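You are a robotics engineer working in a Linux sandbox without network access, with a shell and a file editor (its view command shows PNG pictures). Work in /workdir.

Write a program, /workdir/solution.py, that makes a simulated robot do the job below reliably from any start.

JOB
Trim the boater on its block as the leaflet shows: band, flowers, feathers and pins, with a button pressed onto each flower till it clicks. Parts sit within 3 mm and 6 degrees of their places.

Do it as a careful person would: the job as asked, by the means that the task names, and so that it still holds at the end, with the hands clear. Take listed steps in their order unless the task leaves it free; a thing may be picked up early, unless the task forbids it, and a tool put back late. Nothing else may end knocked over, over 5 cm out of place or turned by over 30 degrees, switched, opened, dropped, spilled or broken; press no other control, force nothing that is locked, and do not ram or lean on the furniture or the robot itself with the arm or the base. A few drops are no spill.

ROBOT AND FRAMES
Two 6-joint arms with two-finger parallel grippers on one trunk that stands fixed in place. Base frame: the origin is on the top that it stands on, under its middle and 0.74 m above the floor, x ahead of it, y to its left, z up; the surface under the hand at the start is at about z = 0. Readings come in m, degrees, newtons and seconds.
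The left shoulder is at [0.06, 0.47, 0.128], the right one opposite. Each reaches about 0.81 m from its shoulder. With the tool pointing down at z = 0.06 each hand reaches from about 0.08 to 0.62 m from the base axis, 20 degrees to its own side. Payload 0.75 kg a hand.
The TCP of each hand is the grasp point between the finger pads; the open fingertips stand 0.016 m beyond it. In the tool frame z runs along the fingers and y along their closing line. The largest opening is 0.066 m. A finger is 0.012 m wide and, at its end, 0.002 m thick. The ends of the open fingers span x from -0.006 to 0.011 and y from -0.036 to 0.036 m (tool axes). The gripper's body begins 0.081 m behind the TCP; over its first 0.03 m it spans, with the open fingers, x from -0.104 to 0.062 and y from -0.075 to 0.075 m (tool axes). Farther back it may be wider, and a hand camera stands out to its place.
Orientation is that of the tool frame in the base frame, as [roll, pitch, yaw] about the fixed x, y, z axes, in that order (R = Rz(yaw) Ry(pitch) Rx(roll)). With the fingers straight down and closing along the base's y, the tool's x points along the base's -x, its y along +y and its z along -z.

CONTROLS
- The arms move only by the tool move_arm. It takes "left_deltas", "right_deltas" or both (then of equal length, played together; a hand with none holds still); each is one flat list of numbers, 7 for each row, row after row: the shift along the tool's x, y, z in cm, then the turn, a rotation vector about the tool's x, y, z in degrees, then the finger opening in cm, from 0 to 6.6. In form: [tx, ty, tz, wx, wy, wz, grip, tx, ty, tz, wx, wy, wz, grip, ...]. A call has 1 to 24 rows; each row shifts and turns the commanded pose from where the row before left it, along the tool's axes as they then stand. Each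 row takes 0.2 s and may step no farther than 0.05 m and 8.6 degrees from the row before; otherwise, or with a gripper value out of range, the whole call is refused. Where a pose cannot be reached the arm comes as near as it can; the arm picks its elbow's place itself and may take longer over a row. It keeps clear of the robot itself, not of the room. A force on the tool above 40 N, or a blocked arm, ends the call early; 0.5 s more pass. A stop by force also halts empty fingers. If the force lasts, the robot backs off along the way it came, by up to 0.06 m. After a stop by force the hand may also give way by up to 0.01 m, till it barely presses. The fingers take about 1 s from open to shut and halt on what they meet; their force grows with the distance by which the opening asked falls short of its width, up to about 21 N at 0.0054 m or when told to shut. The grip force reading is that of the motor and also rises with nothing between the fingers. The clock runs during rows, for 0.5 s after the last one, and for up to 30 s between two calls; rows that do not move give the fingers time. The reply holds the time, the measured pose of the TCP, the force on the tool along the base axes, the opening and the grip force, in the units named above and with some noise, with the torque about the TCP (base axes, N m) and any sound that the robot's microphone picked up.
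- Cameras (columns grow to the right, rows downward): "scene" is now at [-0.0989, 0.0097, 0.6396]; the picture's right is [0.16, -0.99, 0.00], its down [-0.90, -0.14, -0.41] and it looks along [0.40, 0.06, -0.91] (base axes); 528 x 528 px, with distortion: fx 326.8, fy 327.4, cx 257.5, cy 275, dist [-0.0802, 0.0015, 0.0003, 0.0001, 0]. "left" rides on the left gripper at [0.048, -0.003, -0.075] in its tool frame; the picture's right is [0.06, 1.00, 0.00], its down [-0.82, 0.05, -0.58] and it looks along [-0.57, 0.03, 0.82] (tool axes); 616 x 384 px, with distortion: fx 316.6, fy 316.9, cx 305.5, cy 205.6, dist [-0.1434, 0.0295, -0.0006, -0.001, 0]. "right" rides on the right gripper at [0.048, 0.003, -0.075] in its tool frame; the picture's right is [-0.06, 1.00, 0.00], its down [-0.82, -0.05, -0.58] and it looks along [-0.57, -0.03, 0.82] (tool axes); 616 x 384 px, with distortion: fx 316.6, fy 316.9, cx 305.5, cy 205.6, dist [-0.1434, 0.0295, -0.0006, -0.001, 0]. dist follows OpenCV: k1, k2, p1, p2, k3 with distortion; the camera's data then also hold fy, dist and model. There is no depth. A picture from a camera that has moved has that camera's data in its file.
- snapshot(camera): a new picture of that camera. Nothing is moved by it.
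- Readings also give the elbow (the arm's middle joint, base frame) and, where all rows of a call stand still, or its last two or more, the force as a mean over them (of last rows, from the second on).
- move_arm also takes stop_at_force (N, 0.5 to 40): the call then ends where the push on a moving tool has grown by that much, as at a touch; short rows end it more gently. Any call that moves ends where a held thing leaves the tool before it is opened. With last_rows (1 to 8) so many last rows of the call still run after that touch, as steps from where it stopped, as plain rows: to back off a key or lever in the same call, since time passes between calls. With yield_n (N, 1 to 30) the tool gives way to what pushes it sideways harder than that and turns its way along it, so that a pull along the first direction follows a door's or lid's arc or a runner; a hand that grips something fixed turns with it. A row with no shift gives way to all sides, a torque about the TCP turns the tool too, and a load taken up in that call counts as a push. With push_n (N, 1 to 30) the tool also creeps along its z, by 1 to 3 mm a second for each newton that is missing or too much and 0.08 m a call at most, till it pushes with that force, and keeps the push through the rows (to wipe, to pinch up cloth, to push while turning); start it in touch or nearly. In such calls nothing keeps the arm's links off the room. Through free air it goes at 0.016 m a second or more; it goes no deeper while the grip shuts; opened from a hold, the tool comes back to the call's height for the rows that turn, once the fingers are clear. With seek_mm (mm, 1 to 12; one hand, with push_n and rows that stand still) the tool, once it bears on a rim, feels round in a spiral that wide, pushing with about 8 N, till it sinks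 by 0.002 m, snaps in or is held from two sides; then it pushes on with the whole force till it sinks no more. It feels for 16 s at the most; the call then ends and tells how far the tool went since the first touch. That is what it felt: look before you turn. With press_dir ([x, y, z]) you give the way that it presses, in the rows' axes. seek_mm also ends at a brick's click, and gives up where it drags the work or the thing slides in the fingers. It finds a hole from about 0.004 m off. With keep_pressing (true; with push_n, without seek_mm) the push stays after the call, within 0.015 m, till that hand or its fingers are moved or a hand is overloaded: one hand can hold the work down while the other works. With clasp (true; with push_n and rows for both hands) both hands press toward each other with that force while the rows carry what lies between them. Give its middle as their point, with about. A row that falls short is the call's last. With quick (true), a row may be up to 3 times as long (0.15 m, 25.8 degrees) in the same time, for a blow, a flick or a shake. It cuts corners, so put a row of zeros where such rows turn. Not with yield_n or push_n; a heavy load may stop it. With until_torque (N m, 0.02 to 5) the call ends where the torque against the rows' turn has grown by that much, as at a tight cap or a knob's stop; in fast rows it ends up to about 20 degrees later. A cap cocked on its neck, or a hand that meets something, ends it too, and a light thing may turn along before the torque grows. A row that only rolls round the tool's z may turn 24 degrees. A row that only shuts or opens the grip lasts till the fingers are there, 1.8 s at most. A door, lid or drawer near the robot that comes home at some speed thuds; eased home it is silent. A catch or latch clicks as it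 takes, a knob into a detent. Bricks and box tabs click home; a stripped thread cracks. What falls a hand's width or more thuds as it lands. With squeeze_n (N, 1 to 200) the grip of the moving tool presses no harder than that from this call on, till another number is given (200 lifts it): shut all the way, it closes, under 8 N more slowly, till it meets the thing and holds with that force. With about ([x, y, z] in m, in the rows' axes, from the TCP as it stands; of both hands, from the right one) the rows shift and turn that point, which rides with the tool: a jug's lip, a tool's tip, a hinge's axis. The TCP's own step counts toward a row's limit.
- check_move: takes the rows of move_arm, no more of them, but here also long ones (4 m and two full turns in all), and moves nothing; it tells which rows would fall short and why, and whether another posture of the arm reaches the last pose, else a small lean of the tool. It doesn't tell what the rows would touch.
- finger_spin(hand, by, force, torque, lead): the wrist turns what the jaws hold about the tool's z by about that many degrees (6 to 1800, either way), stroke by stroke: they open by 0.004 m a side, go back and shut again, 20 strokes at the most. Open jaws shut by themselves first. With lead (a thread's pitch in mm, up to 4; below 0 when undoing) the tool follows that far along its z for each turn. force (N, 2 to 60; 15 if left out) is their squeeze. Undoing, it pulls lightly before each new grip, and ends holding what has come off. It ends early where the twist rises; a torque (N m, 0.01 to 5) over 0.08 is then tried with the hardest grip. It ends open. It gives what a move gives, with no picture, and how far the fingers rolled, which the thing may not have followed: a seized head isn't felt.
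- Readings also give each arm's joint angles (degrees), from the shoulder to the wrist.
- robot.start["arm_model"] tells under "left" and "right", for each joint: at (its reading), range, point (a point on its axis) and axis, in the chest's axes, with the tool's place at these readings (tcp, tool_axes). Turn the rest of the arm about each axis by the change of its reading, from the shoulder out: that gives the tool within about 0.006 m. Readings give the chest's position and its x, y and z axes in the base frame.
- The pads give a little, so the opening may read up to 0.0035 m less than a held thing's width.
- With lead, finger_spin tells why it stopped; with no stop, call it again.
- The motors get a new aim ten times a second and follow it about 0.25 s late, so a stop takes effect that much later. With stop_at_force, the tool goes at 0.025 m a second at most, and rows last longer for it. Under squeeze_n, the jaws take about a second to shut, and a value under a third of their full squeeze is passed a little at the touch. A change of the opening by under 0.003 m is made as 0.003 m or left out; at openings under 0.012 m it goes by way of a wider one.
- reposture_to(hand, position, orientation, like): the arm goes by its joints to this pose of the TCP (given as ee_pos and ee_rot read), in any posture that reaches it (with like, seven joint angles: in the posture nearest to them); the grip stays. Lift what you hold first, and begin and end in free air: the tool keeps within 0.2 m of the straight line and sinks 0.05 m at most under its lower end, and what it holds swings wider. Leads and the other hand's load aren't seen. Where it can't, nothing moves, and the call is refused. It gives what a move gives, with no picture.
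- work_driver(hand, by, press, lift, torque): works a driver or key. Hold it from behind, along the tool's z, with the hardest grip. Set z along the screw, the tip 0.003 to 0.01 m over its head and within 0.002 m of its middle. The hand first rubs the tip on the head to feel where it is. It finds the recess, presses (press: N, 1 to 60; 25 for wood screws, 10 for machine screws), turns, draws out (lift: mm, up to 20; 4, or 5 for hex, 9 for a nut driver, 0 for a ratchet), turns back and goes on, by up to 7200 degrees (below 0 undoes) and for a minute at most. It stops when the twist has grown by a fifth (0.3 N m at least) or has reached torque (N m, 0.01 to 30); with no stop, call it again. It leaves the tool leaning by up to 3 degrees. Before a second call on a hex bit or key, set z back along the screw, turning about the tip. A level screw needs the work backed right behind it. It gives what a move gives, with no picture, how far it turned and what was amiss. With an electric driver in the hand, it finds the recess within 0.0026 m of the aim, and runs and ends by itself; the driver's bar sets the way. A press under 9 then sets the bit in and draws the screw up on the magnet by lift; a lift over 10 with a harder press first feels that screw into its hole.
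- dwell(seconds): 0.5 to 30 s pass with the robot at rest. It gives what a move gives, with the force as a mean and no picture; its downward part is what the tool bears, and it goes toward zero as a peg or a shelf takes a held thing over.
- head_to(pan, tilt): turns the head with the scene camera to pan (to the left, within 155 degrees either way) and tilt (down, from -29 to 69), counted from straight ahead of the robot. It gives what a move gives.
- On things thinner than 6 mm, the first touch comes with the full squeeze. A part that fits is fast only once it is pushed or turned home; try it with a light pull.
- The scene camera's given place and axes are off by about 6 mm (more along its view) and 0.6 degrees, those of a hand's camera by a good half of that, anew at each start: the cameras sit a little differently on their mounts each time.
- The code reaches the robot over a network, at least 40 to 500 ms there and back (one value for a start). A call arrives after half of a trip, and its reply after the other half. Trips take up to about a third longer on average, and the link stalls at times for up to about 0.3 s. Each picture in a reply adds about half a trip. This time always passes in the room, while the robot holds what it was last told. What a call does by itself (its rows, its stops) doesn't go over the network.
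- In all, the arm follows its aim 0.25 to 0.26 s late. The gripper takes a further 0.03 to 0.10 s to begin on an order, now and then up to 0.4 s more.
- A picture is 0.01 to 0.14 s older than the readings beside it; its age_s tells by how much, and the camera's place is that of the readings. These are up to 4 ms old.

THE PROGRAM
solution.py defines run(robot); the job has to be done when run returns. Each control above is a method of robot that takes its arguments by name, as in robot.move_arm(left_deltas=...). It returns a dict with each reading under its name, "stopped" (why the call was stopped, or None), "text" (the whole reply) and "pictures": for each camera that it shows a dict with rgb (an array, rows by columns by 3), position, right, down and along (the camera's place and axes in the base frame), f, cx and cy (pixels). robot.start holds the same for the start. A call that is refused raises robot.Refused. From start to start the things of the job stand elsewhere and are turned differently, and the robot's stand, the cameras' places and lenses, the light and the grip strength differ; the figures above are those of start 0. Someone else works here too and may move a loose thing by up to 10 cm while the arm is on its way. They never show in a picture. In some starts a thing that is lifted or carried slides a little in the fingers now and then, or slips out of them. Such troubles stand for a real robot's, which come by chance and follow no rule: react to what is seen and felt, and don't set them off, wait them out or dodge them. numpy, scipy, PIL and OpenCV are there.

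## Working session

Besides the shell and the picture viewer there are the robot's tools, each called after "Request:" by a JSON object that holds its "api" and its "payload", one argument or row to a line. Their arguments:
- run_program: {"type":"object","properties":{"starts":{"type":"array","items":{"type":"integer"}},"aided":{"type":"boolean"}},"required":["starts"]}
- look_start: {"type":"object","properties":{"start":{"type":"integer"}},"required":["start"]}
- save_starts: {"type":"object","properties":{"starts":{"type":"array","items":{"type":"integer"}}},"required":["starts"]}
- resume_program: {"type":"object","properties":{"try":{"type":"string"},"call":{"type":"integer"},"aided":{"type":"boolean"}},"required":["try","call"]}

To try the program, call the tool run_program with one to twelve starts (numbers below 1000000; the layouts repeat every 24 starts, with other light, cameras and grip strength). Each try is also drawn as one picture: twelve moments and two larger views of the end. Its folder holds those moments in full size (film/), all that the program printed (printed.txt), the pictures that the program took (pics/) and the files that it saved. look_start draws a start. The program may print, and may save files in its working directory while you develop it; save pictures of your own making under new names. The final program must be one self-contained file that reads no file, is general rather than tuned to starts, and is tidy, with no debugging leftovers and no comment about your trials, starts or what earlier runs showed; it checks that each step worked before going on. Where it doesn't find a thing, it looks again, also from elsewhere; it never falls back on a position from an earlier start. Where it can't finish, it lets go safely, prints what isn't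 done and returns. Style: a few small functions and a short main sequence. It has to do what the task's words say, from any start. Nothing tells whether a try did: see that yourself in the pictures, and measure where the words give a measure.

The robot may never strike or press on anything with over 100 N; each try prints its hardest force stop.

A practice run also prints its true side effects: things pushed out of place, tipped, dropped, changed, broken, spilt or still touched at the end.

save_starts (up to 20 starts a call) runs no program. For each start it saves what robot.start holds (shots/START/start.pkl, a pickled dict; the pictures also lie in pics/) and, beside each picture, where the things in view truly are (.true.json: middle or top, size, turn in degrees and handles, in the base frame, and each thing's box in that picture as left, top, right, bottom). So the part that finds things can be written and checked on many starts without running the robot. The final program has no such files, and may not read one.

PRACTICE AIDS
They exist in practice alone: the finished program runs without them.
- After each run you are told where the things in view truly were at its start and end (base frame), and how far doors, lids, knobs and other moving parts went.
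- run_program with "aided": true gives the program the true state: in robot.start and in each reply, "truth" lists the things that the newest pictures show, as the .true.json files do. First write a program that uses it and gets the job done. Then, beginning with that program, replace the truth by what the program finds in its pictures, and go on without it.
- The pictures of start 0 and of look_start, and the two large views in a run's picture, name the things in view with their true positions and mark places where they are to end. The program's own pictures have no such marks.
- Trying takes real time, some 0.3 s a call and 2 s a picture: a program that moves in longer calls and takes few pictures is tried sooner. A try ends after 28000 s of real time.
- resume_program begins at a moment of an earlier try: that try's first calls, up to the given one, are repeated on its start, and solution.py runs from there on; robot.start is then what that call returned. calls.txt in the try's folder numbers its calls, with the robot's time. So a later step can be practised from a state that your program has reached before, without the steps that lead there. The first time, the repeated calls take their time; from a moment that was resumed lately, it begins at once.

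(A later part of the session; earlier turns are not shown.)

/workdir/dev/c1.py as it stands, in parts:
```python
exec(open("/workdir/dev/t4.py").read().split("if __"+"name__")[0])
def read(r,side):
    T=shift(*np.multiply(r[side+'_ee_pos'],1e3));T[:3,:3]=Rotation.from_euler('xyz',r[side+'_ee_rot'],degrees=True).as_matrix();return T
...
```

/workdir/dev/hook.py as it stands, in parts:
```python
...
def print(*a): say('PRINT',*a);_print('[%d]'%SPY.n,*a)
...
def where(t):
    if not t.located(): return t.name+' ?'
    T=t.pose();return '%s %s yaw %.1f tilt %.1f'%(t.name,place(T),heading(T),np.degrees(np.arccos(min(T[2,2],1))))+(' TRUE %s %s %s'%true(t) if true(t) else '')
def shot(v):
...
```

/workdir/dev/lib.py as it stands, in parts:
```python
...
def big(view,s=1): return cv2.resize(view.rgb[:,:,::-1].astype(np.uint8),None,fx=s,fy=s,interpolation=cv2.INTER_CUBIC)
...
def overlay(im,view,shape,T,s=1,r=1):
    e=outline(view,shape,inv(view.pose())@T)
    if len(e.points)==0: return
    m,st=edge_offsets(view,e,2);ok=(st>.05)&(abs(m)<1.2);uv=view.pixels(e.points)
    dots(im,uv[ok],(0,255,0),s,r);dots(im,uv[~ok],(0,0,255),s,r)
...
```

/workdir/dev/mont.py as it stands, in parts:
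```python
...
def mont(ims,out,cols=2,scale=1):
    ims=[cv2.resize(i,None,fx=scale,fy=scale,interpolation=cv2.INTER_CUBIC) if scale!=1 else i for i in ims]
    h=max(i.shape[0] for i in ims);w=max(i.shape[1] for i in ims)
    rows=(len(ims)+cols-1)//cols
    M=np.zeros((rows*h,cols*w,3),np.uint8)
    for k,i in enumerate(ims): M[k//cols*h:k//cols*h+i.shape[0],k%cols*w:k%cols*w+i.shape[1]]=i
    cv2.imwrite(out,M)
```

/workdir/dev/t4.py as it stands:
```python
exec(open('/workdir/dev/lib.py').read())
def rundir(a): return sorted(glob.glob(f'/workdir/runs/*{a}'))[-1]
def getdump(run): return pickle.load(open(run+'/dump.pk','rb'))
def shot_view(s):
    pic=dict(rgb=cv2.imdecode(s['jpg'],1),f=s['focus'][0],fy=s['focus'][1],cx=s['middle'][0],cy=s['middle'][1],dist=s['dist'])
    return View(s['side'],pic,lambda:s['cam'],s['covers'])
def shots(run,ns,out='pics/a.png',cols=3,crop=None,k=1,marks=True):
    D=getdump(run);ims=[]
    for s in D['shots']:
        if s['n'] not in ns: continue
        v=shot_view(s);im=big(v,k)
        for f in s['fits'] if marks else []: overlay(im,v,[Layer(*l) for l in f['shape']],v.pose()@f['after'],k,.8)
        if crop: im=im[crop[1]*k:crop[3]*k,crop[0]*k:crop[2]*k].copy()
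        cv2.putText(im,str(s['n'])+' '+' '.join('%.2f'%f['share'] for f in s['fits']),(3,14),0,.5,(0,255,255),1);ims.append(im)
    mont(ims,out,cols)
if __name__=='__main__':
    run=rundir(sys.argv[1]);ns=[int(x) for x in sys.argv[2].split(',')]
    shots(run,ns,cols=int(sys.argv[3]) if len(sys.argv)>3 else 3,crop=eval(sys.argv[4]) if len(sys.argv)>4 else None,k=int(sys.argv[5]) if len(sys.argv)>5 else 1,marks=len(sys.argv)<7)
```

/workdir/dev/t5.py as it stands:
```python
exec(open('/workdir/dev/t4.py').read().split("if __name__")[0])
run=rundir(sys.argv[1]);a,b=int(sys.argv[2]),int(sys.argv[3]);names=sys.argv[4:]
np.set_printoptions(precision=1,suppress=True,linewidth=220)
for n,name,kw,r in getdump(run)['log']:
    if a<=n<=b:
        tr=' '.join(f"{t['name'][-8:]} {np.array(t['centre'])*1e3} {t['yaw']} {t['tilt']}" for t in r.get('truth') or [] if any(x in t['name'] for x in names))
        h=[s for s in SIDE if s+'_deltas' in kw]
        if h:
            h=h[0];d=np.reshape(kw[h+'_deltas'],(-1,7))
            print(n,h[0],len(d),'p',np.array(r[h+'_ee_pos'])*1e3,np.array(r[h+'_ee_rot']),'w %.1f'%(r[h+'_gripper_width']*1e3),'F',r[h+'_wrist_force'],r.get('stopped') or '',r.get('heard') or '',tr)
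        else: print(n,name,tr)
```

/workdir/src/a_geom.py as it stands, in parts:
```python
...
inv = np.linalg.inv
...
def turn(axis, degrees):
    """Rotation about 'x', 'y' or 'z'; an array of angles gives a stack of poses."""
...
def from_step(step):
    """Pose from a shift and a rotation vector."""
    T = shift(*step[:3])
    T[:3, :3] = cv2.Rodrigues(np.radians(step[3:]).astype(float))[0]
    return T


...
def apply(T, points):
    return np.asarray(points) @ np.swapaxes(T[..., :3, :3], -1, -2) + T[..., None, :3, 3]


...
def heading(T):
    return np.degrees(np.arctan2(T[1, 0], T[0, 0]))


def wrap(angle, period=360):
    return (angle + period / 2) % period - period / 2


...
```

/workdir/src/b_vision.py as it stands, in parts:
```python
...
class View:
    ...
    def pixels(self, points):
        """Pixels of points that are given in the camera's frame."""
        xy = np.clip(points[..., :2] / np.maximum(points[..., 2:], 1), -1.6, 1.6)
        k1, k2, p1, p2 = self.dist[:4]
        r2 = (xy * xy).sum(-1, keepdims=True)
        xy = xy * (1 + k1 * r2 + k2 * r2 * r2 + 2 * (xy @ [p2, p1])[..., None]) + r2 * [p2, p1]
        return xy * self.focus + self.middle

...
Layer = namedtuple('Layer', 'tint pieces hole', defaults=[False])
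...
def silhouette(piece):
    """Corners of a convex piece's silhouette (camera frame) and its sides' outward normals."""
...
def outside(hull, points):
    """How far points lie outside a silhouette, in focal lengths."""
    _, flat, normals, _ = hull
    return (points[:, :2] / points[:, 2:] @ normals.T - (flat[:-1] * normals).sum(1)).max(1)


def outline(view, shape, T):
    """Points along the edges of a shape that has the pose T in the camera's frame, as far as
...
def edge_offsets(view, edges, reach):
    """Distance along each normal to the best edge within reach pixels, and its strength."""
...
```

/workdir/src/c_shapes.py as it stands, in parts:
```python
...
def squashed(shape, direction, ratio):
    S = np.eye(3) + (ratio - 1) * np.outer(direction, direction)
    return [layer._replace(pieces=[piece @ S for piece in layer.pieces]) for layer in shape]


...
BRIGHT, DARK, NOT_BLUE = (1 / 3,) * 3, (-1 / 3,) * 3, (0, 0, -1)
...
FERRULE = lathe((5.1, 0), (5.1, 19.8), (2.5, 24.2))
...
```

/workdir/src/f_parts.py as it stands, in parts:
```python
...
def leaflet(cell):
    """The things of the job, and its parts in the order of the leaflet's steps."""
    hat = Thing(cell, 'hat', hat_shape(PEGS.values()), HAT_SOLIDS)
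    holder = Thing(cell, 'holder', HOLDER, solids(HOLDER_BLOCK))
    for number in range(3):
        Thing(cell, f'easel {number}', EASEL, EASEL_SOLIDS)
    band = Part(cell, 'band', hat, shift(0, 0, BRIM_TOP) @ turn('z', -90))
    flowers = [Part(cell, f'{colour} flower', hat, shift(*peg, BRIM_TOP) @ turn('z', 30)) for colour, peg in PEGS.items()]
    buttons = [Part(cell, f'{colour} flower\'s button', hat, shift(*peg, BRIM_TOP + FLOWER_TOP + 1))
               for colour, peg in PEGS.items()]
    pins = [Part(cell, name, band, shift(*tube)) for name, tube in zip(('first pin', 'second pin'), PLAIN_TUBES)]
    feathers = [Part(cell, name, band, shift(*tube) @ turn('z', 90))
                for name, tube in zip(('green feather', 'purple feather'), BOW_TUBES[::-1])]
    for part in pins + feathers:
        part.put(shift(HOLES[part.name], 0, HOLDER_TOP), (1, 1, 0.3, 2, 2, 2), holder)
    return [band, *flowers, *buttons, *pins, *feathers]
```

View /workdir/pics/a.png

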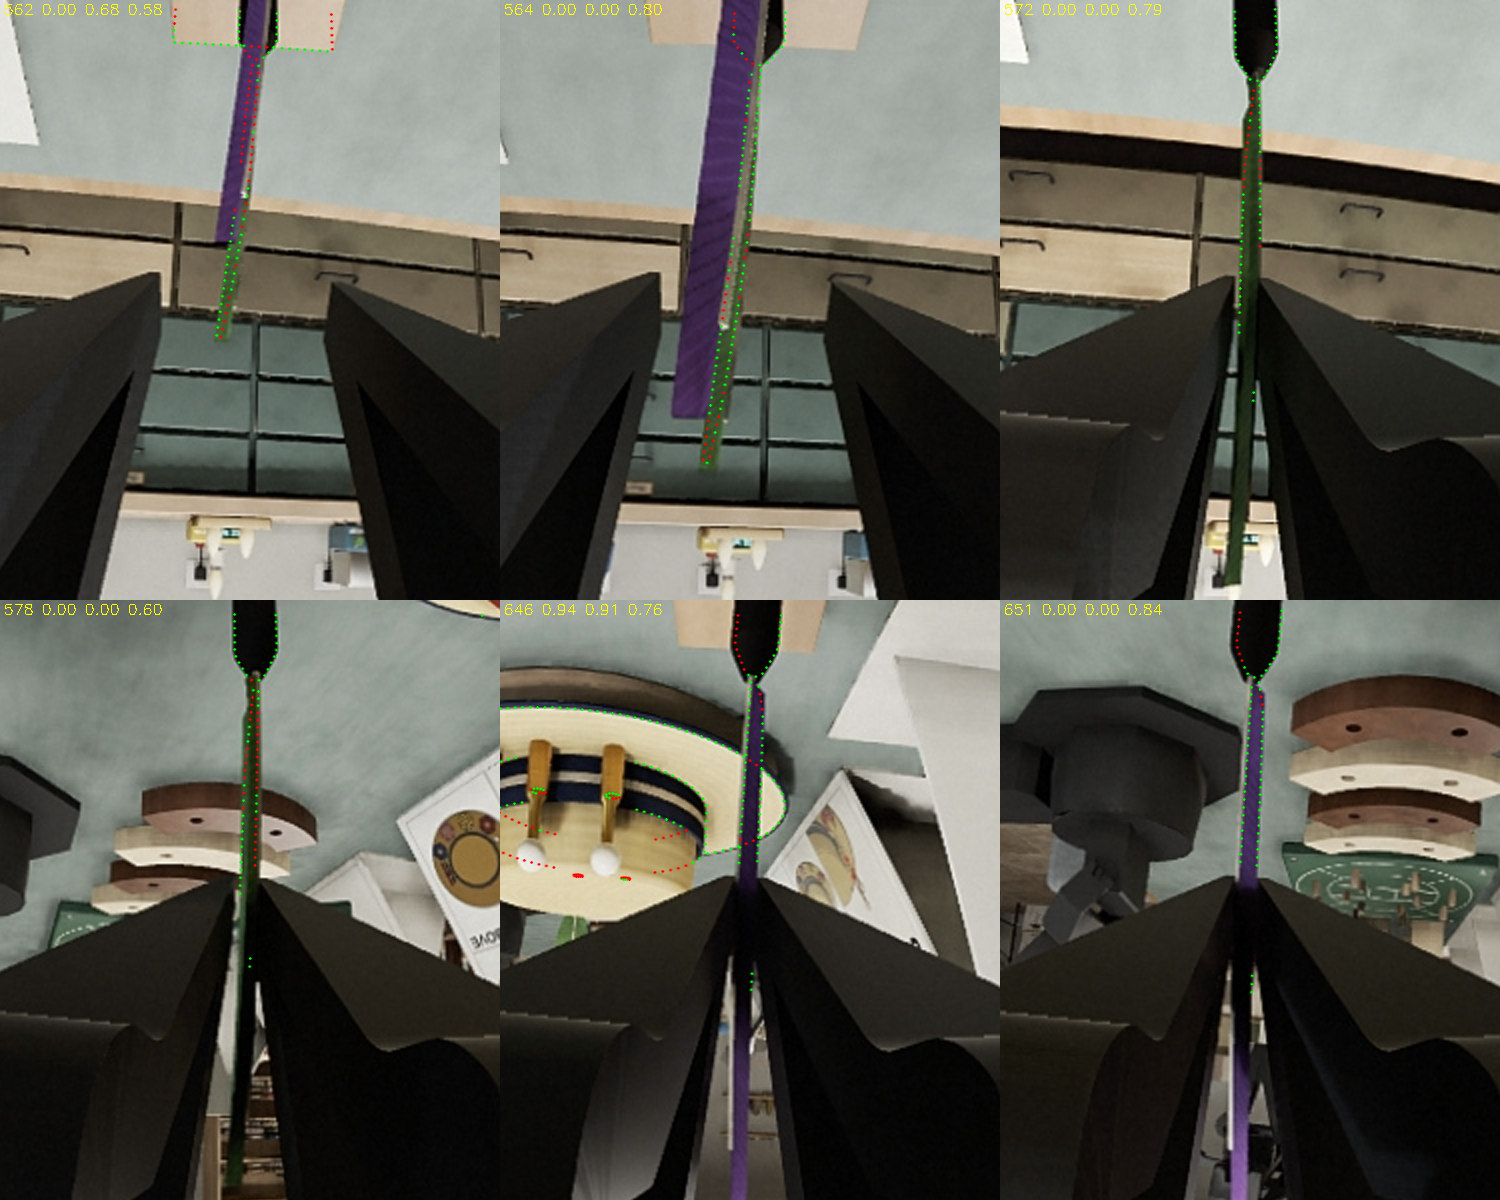

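```bash
cd /workdir; python3 dev/t4.py 019_start0 581,634,636,654,690,630 3 "(230,0,400,300)" 3 x
```

```text
(no output)
```

View /workdir/pics/a.png

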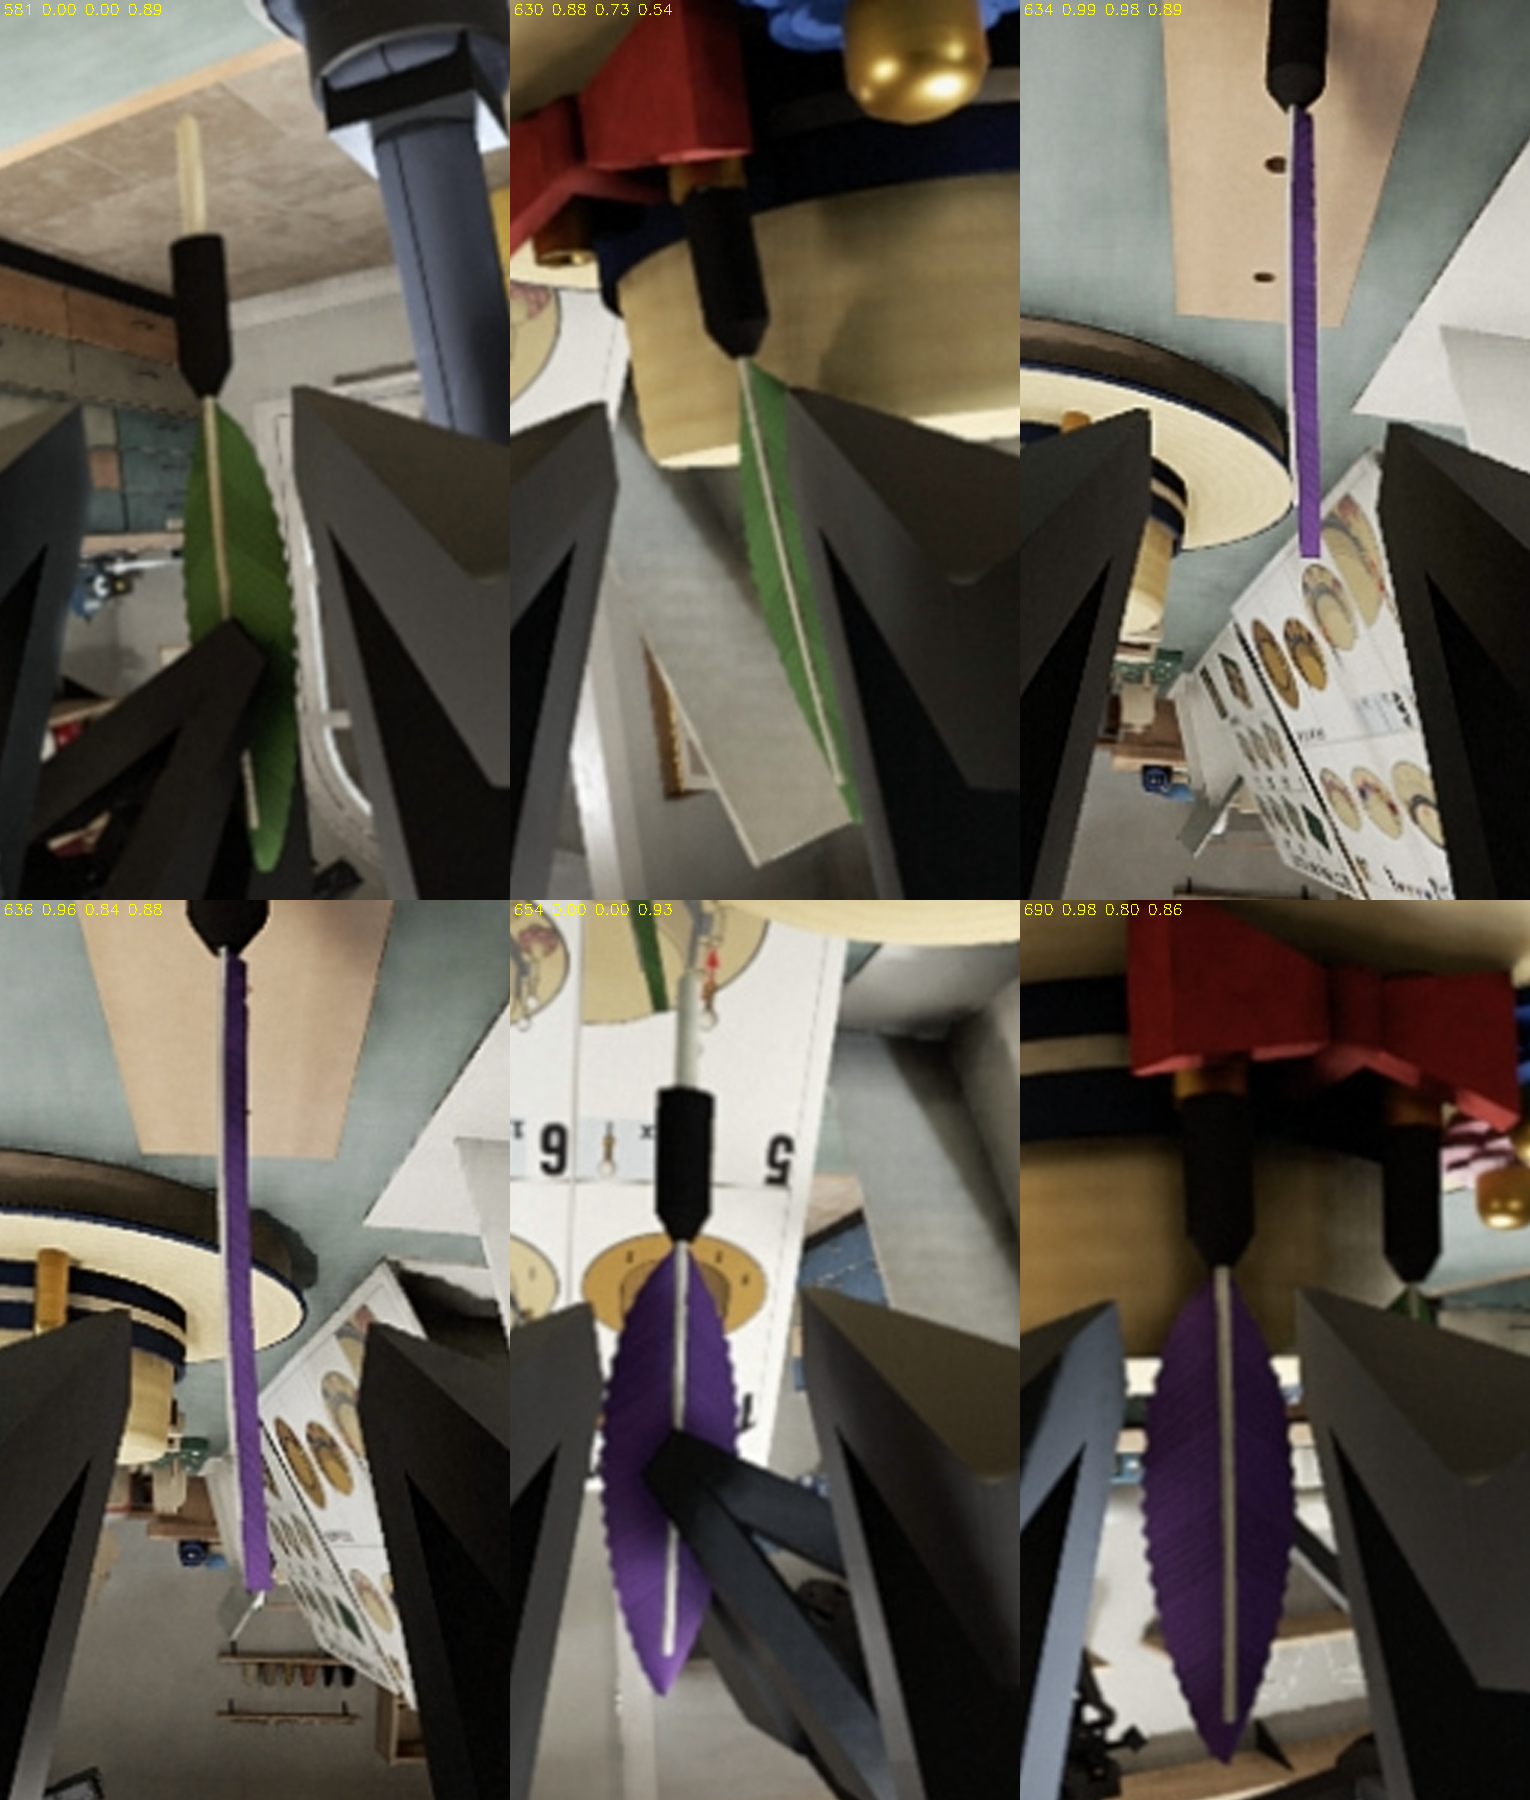

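```bash
cd /workdir; cat > dev/f1.py <<'E'
exec(open('/workdir/dev/t4.py').read().split("if __name__")[0])
from scipy.optimize import least_squares
run=rundir('019_start0');D=getdump(run);log={n:r for n,_,_,r in D['log']}
ZS=np.array([25,31,37,49,62,78,93,99,103.5])
def model(p,tint):
    u=(ZS-25)/80;y=p[0]+p[1]*u+p[2]*u*u;t=p[3];w=p[4:13];z=ZS.copy();z[-1]=p[13]
    P=np.array([[(sx*w[k],y[k]+sy*t,z[k]) for sx in(1,-1) for sy in(1,-1)] for k in range(len(z))])
    return [Layer(DARK,[FERRULE]),Layer(tint,[P[:5].reshape(-1,3),P[4:].reshape(-1,3)])]
p=np.array([0,4,2.5,1.1,1,5.5,9,12.3,13.1,11.1,6.7,4,1.4,103.5])
V=[]
for s in D['shots']:
    if s['n'] in (581,583,630,634,636,654,656,690,679,674,618,603):
        v=shot_view(s);g=s['n']<=630;tr=[t for t in log[s['n']]['truth'] if ('green f' if g else 'purple f') in t['name']][0]
        W=s['cam']@s['fits'][-1]['after'];yaw=tr['yaw']-.6
        W=W@turn('z',wrap(yaw-heading(W)))
        if s['n']==630: W=W@turn('x',-2.5)
        V.append(dict(n=s['n'],v=v,T=inv(s['cam'])@W,cam=s['cam'],yaw=yaw,tint=np.array([-.5,1,-.5])*(1 if g else -1),tr=tr))
for it,reach in enumerate((6,4,3,2,2,2)):
    for d in V:
        e=outline(d['v'],model(p,d['tint']),d['T']);m,st=edge_offsets(d['v'],e,reach);ok=st>.07
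        uv=(d['v'].pixels(e.points)+m[:,None]*e.normals)[ok]
        xy=cv2.undistortPoints(((uv-d['v'].middle)/d['v'].focus)[:,None],np.eye(3),d['v'].dist)[:,0]
        d['P'],d['L'],d['ok']=np.c_[xy,np.ones(len(xy))],e.layers[ok],ok.mean()
    def res(x):
        out=[(x[:14]-p0)/np.r_[3,5,5,1,[2]*9,2]]
        for k,d in enumerate(V):
            T=d['T']@from_step(x[14+6*k:20+6*k])
            for l,layer in enumerate(model(x[:14],d['tint'])):
                P=d['P'][d['L']==l]
                if len(P): out.append(np.min([outside(silhouette(apply(T,q)),P) for q in layer.pieces],0)*317/.5)
            out.append([wrap(heading(d['cam']@T)-d['yaw'])/.7]);out.append(x[14+6*k:20+6*k]/1.5)
        return np.concatenate(out)
    if it==0: p0=p.copy()
    r=least_squares(res,np.r_[p,np.zeros(6*len(V))],loss='soft_l1',max_nfev=8,diff_step=None)
    p=r.x[:14]
    for k,d in enumerate(V): d['T']=d['T']@from_step(r.x[14+6*k:20+6*k])
    print(np.round(p,2).tolist(),r.cost,len(r.fun))
ims=[]
for d in V:
    W=d['cam']@d['T'];print(d['n'],'%.2f'%d['ok'],'yaw %.1f'%heading(W),d['yaw'],'tilt %.1f'%np.degrees(np.arccos(W[2,2])),d['tr']['tilt'],np.array(d['tr']['centre'])*1e3-apply(W,[(0,0,41.5)])[0])
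    im=big(d['v'],2);overlay(im,d['v'],model(p,d['tint']),W,2,.8);ims.append(im[:700,460:800])
mont(ims,'pics/a.png',6)
E
time python3 dev/f1.py
```

```text
[1.48, 2.73, 2.69, 1.08, 0.48, 4.71, 8.17, 11.32, 12.11, 10.48, 5.9, 3.21, 1.05, 103.63] 874.095752760832 1032
[1.74, 1.37, 3.82, 1.13, 0.36, 4.55, 8.17, 11.31, 12.19, 10.52, 5.77, 3.2, 0.51, 103.75] 658.2998642593723 1044
[1.58, 1.84, 3.17, 1.08, 0.19, 4.34, 8.05, 11.37, 12.26, 10.51, 5.89, 3.07, 0.85, 103.35] 570.7745953400326 1054
[1.66, 1.67, 3.5, 1.06, 0.42, 4.38, 7.98, 11.41, 12.29, 10.45, 5.87, 3.05, 0.94, 103.1] 488.55965577876214 1044
[1.61, 1.72, 3.39, 1.06, 0.42, 4.39, 7.97, 11.38, 12.28, 10.43, 5.82, 3.04, 0.65, 103.23] 474.41576506514434 1031
[1.61, 1.83, 3.37, 1.04, 0.43, 4.39, 7.96, 11.4, 12.26, 10.44, 5.82, 3.0, 0.99, 102.93] 465.7368095762057 1032
581 0.81 yaw 111.4 108.4 tilt 6.1 3 [-1.   0.8  2.6]
583 0.72 yaw 110.8 108.4 tilt 4.5 3 [-0.   0.5  2.3]
603 0.88 yaw 9.2 0.4 tilt 4.7 3 [0.2 3.8 0.3]
618 0.80 yaw 4.4 3.4 tilt 2.9 3 [ 5.5  6.4 -0.4]
630 0.87 yaw 7.0 5.4 tilt 5.0 4 [-1.2  4.   0.1]
634 1.00 yaw -82.4 -84.6 tilt 0.3 0 [ 1.4  2.9 -0.6]
636 0.98 yaw -83.0 -84.6 tilt 4.9 0 [ 1.8  1.2 -0.3]
654 0.89 yaw -103.0 -103.6 tilt 7.6 3 [-0.6  2.3  2.2]
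656 0.83 yaw -101.3 -103.6 tilt 5.1 3 [-1.1  2.6  1.2]
674 0.54 yaw -1.7 -1.6 tilt 2.9 1 [-0.2 -1.5  0.8]
679 0.56 yaw -1.7 -1.6 tilt 1.2 1 [ 0.4 -3.1  0.9]
690 0.94 yaw 0.4 0.4 tilt 1.3 0 [-2.1  3.2  1.1]
real	0m8.021s
user	0m11.588s
sys	0m0.110s
```

View /workdir/pics/a.png

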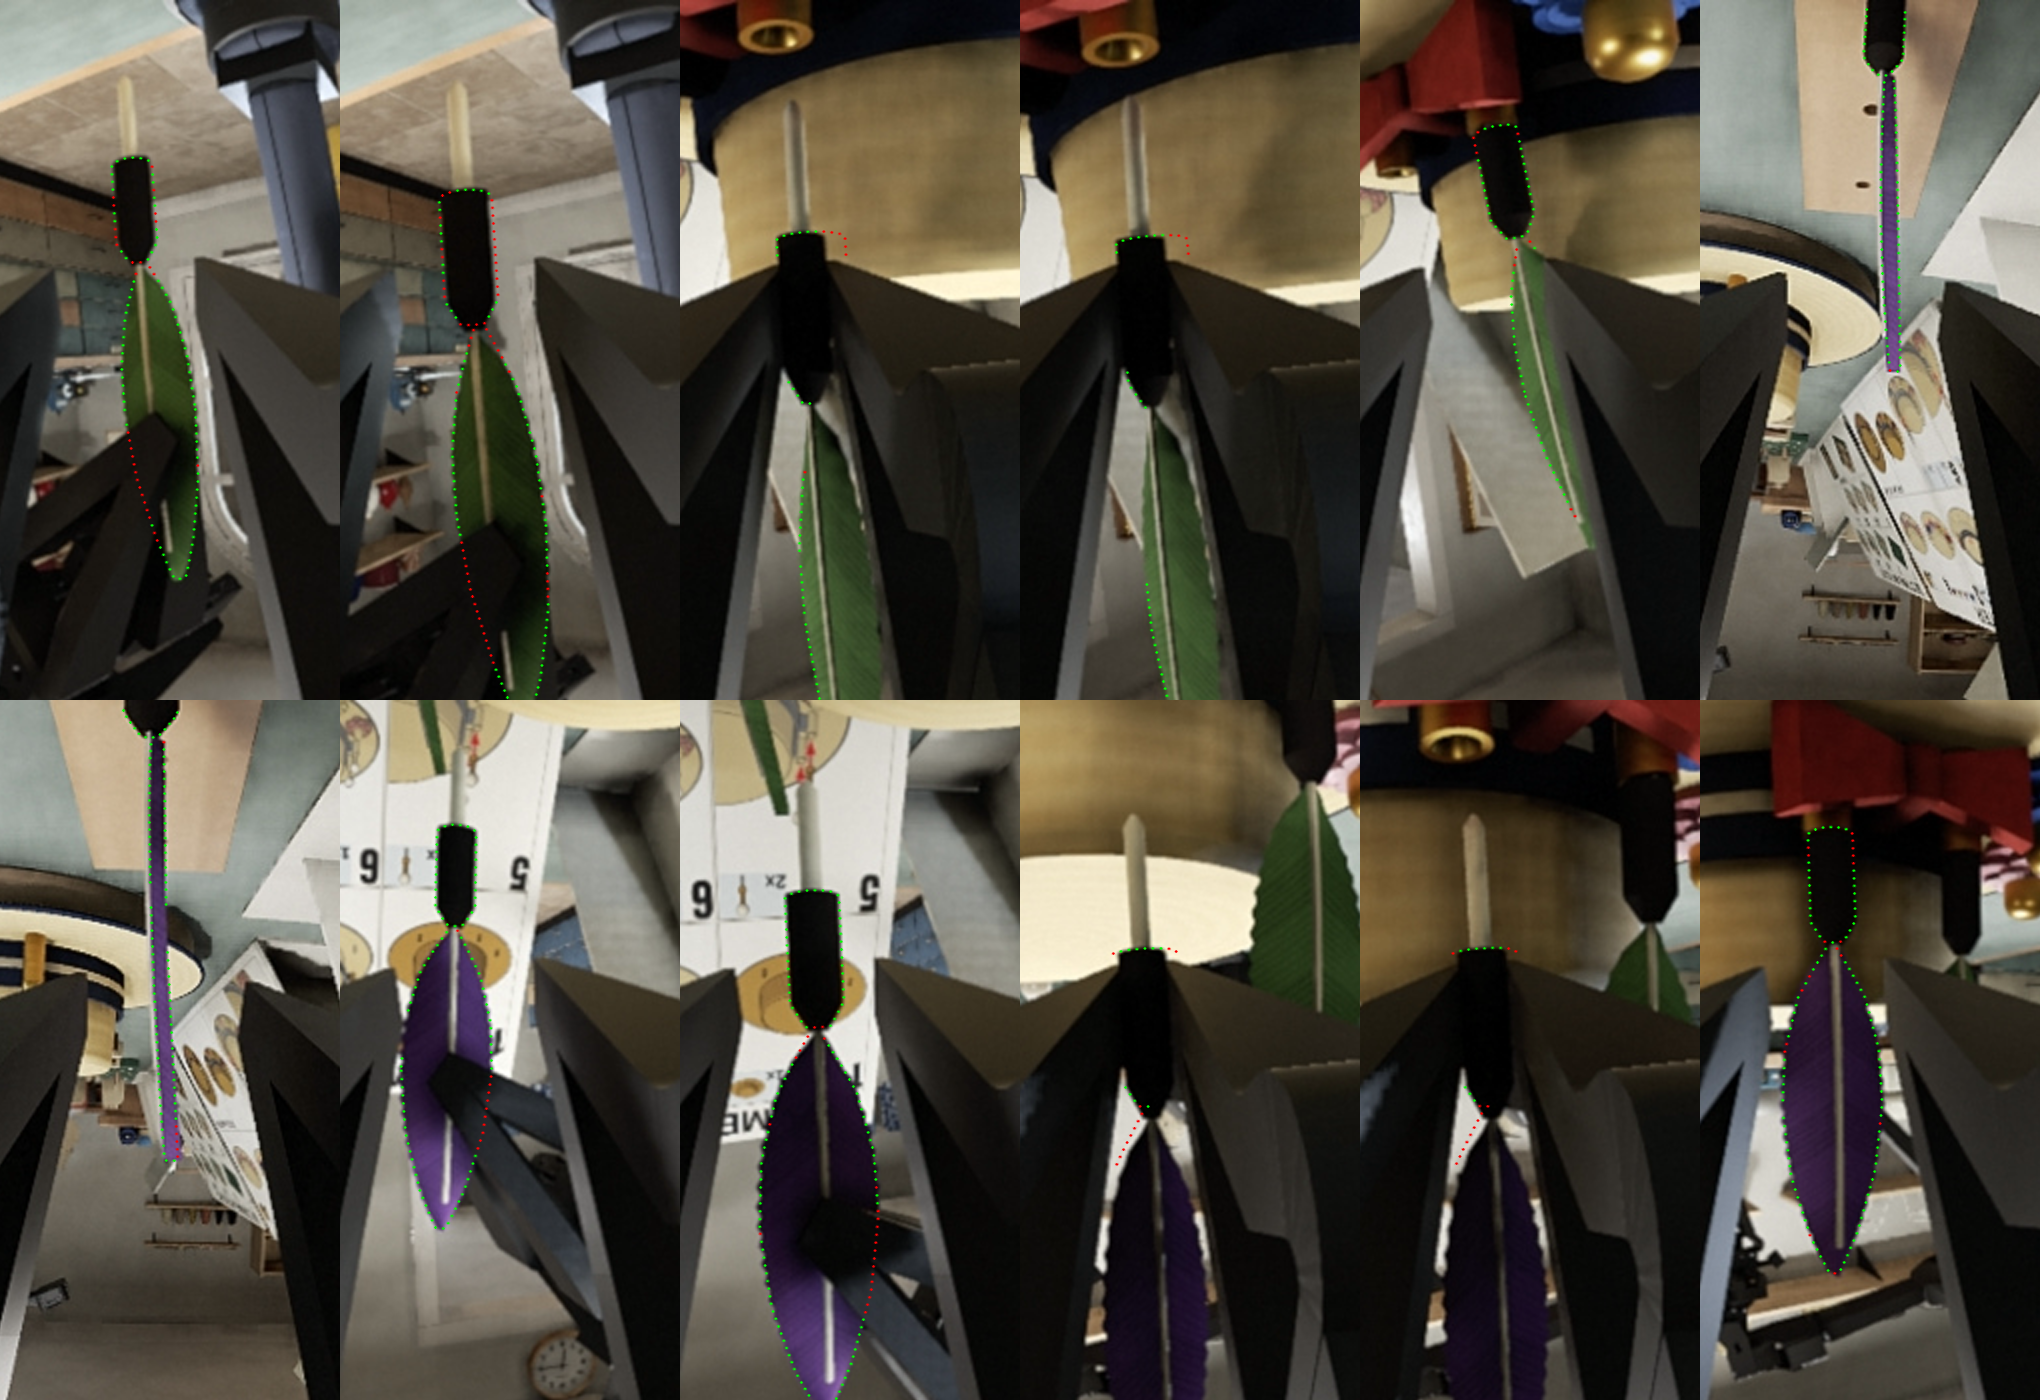

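```bash
cd /workdir; python3 - <<'E'
s=open('dev/f1.py').read()
s=s.replace("(581,583,630,634,636,654,656,690,679,674,618,603)","(581,583,630,634,636,654,656,690)")
s=s.replace("def model(p,tint):","def model(p,tint,sq=1):").replace("    return [Layer(DARK,[FERRULE]),Layer(tint,[P[:5].reshape(-1,3),P[4:].reshape(-1,3)])]","    return squashed([Layer(DARK,[FERRULE]),Layer(tint,[P[:5].reshape(-1,3),P[4:].reshape(-1,3)])],np.array([0,1,0]),sq)")
s=s.replace("d['tint'])","d['tint'],.65 if d['n'] in (581,583,654,656) else 1)").replace("x[14+6*k:20+6*k]/1.5","x[14+6*k:20+6*k]/np.array([2,2,2,.5,.5,2])")
open('dev/f1.py','w').write(s)
E
python3 dev/f1.py
```

```text
[1.99, 1.91, 4.56, 1.08, 0.4, 4.93, 8.22, 11.53, 12.29, 10.46, 5.8, 3.41, 0.93, 103.4] 418.4883782228546 895
[1.88, 1.39, 4.04, 1.1, 0.43, 4.92, 8.3, 11.48, 12.23, 10.18, 5.29, 2.46, 0.11, 102.54] 325.86427440287264 892
[1.87, 0.95, 4.16, 1.07, 0.24, 4.97, 8.3, 11.48, 12.2, 10.11, 5.15, 2.37, 0.46, 101.81] 301.1202866889173 898
[1.85, 0.98, 4.09, 1.05, 0.28, 4.99, 8.31, 11.52, 12.2, 10.1, 5.19, 2.32, 0.75, 101.47] 275.0261178067784 886
[1.85, 0.91, 4.17, 1.03, 0.27, 4.99, 8.31, 11.48, 12.21, 10.1, 5.14, 2.26, 0.97, 101.17] 272.7002002716455 887
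[1.83, 0.86, 4.15, 1.02, 0.37, 5.02, 8.32, 11.47, 12.19, 10.03, 5.03, 2.13, 0.74, 100.98] 273.25860785276666 887
581 0.79 yaw 110.1 108.4 tilt 1.0 3 [-5.3  3.9  0.2]
583 0.78 yaw 110.2 108.4 tilt 1.9 3 [-4.6  3.8  0.3]
630 0.87 yaw 8.4 5.4 tilt 4.7 4 [-1.2  4.2 -0. ]
634 0.99 yaw -82.6 -84.6 tilt 2.2 0 [ 1.6  1.5 -2.4]
636 0.99 yaw -83.4 -84.6 tilt 0.9 0 [ 1.9  0.  -2.3]
654 0.90 yaw -103.7 -103.6 tilt 5.0 3 [3.3 3.4 0.7]
656 0.84 yaw -103.2 -103.6 tilt 4.0 3 [1.7 3.4 0.7]
690 0.94 yaw -0.2 0.4 tilt 1.2 0 [-2.9  5.2  0.3]
```

```bash
cd /workdir; python3 dev/t4.py 019_start0 229,234,432,150,181,289 3
```

```text
(no output)
```

View /workdir/pics/a.png

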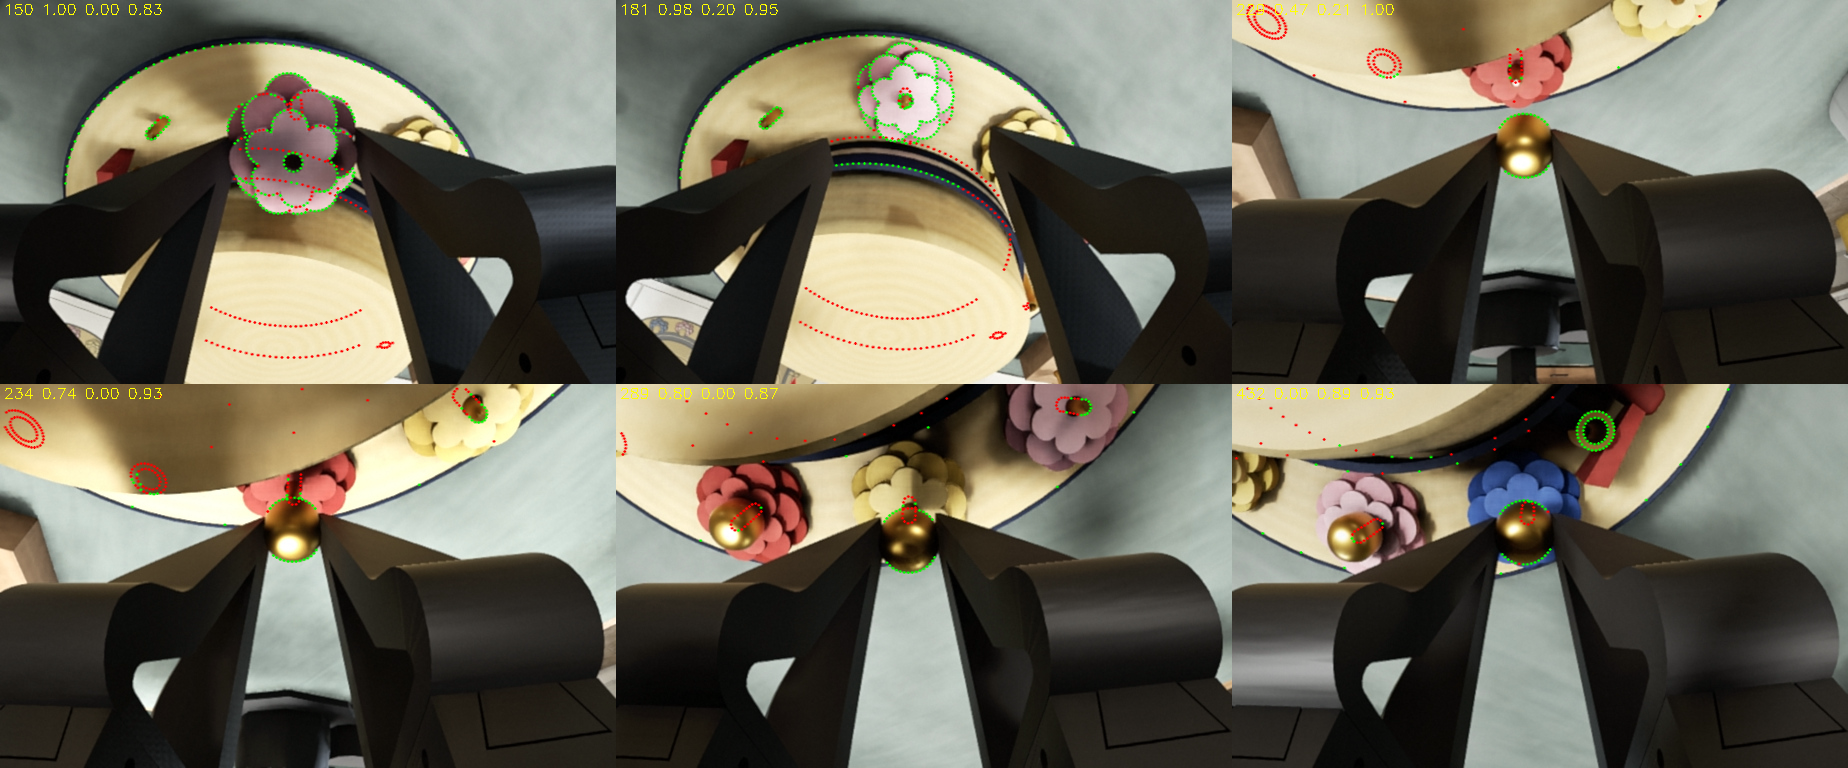

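```bash
cd /workdir; python3 dev/t4.py 019_start0 181,61,102,507 2 "(130,30,500,290)" 2;  python3 dev/t5.py 019_start0 20 693 boater band| cut -c1-190 | grep -i snapshot | awk '{$1="";print}' | uniq -c
```

```text
      1  snapshot hat band [162. 279. 13.] -178.0 0
      2  snapshot hat band [162. 279. 13.] -178.0 0 n boater [292. 20. 55.] -90.0 0
      1  snapshot hat band [164. 280. 83.] -179.0 1 n boater [292. 20. 55.] -90.0 0
      1  snapshot hat band [293. 18. 137.] -90.0 0 n boater [292. 20. 55.] -90.0 0
      1  snapshot hat band [292. 18. 111.] -90.0 0 n boater [292. 20. 55.] -90.0 0
      7  snapshot hat band [291. 15. 38.] -91.0 0 n boater [292. 20. 55.] -89.0 0
      6  snapshot hat band [292. 14. 38.] -91.0 0 n boater [293. 19. 55.] -88.0 0
      6  snapshot hat band [292. 14. 38.] -91.0 0 n boater [292. 19. 55.] -88.0 0
      2  snapshot hat band [292. 14. 38.] -91.0 0 n boater [293. 19. 55.] -88.0 0
      6  snapshot hat band [292. 14. 38.] -91.0 0 n boater [293. 20. 55.] -88.0 0
      6  snapshot hat band [292. 15. 38.] -91.0 0 n boater [292. 20. 55.] -88.0 0
      7  snapshot hat band [292. 14. 38.] -91.0 0 n boater [292. 19. 55.] -88.0 0
      6  snapshot hat band [292. 15. 38.] -92.0 0 n boater [292. 20. 55.] -89.0 0
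      7  snapshot hat band [291. 15. 38.] -92.0 0 n boater [292. 20. 55.] -89.0 0
      7  snapshot hat band [291. 16. 38.] -92.0 0 n boater [292. 21. 55.] -89.0 0
      4  snapshot hat band [291. 14. 38.] -92.0 0 n boater [292. 19. 55.] -89.0 0
      3  snapshot hat band [291. 14. 38.] -92.0 0
      8  snapshot hat band [291. 14. 38.] -92.0 0 n boater [292. 19. 55.] -89.0 0
      3  snapshot hat band [292. 14. 38.] -92.0 0 n boater [292. 19. 55.] -89.0 0
      3  snapshot hat band [292. 14. 38.] -92.0 0
      5  snapshot hat band [292. 14. 38.] -92.0 0 n boater [292. 19. 55.] -89.0 0
      2  snapshot hat band [292. 15. 38.] -92.0 0 n boater [292. 19. 55.] -89.0 0
      1  snapshot hat band [292. 15. 38.] -92.0 0 n boater [292. 20. 55.] -89.0 0
      3  snapshot hat band [292. 15. 38.] -92.0 0
      5  snapshot hat band [292. 15. 38.] -92.0 0 n boater [292. 20. 55.] -89.0 0
      1  snapshot hat band [292. 15. 38.] -92.0 0 n boater [292. 19. 55.] -89.0 0
      1  snapshot hat band [292. 15. 38.] -92.0 0
```

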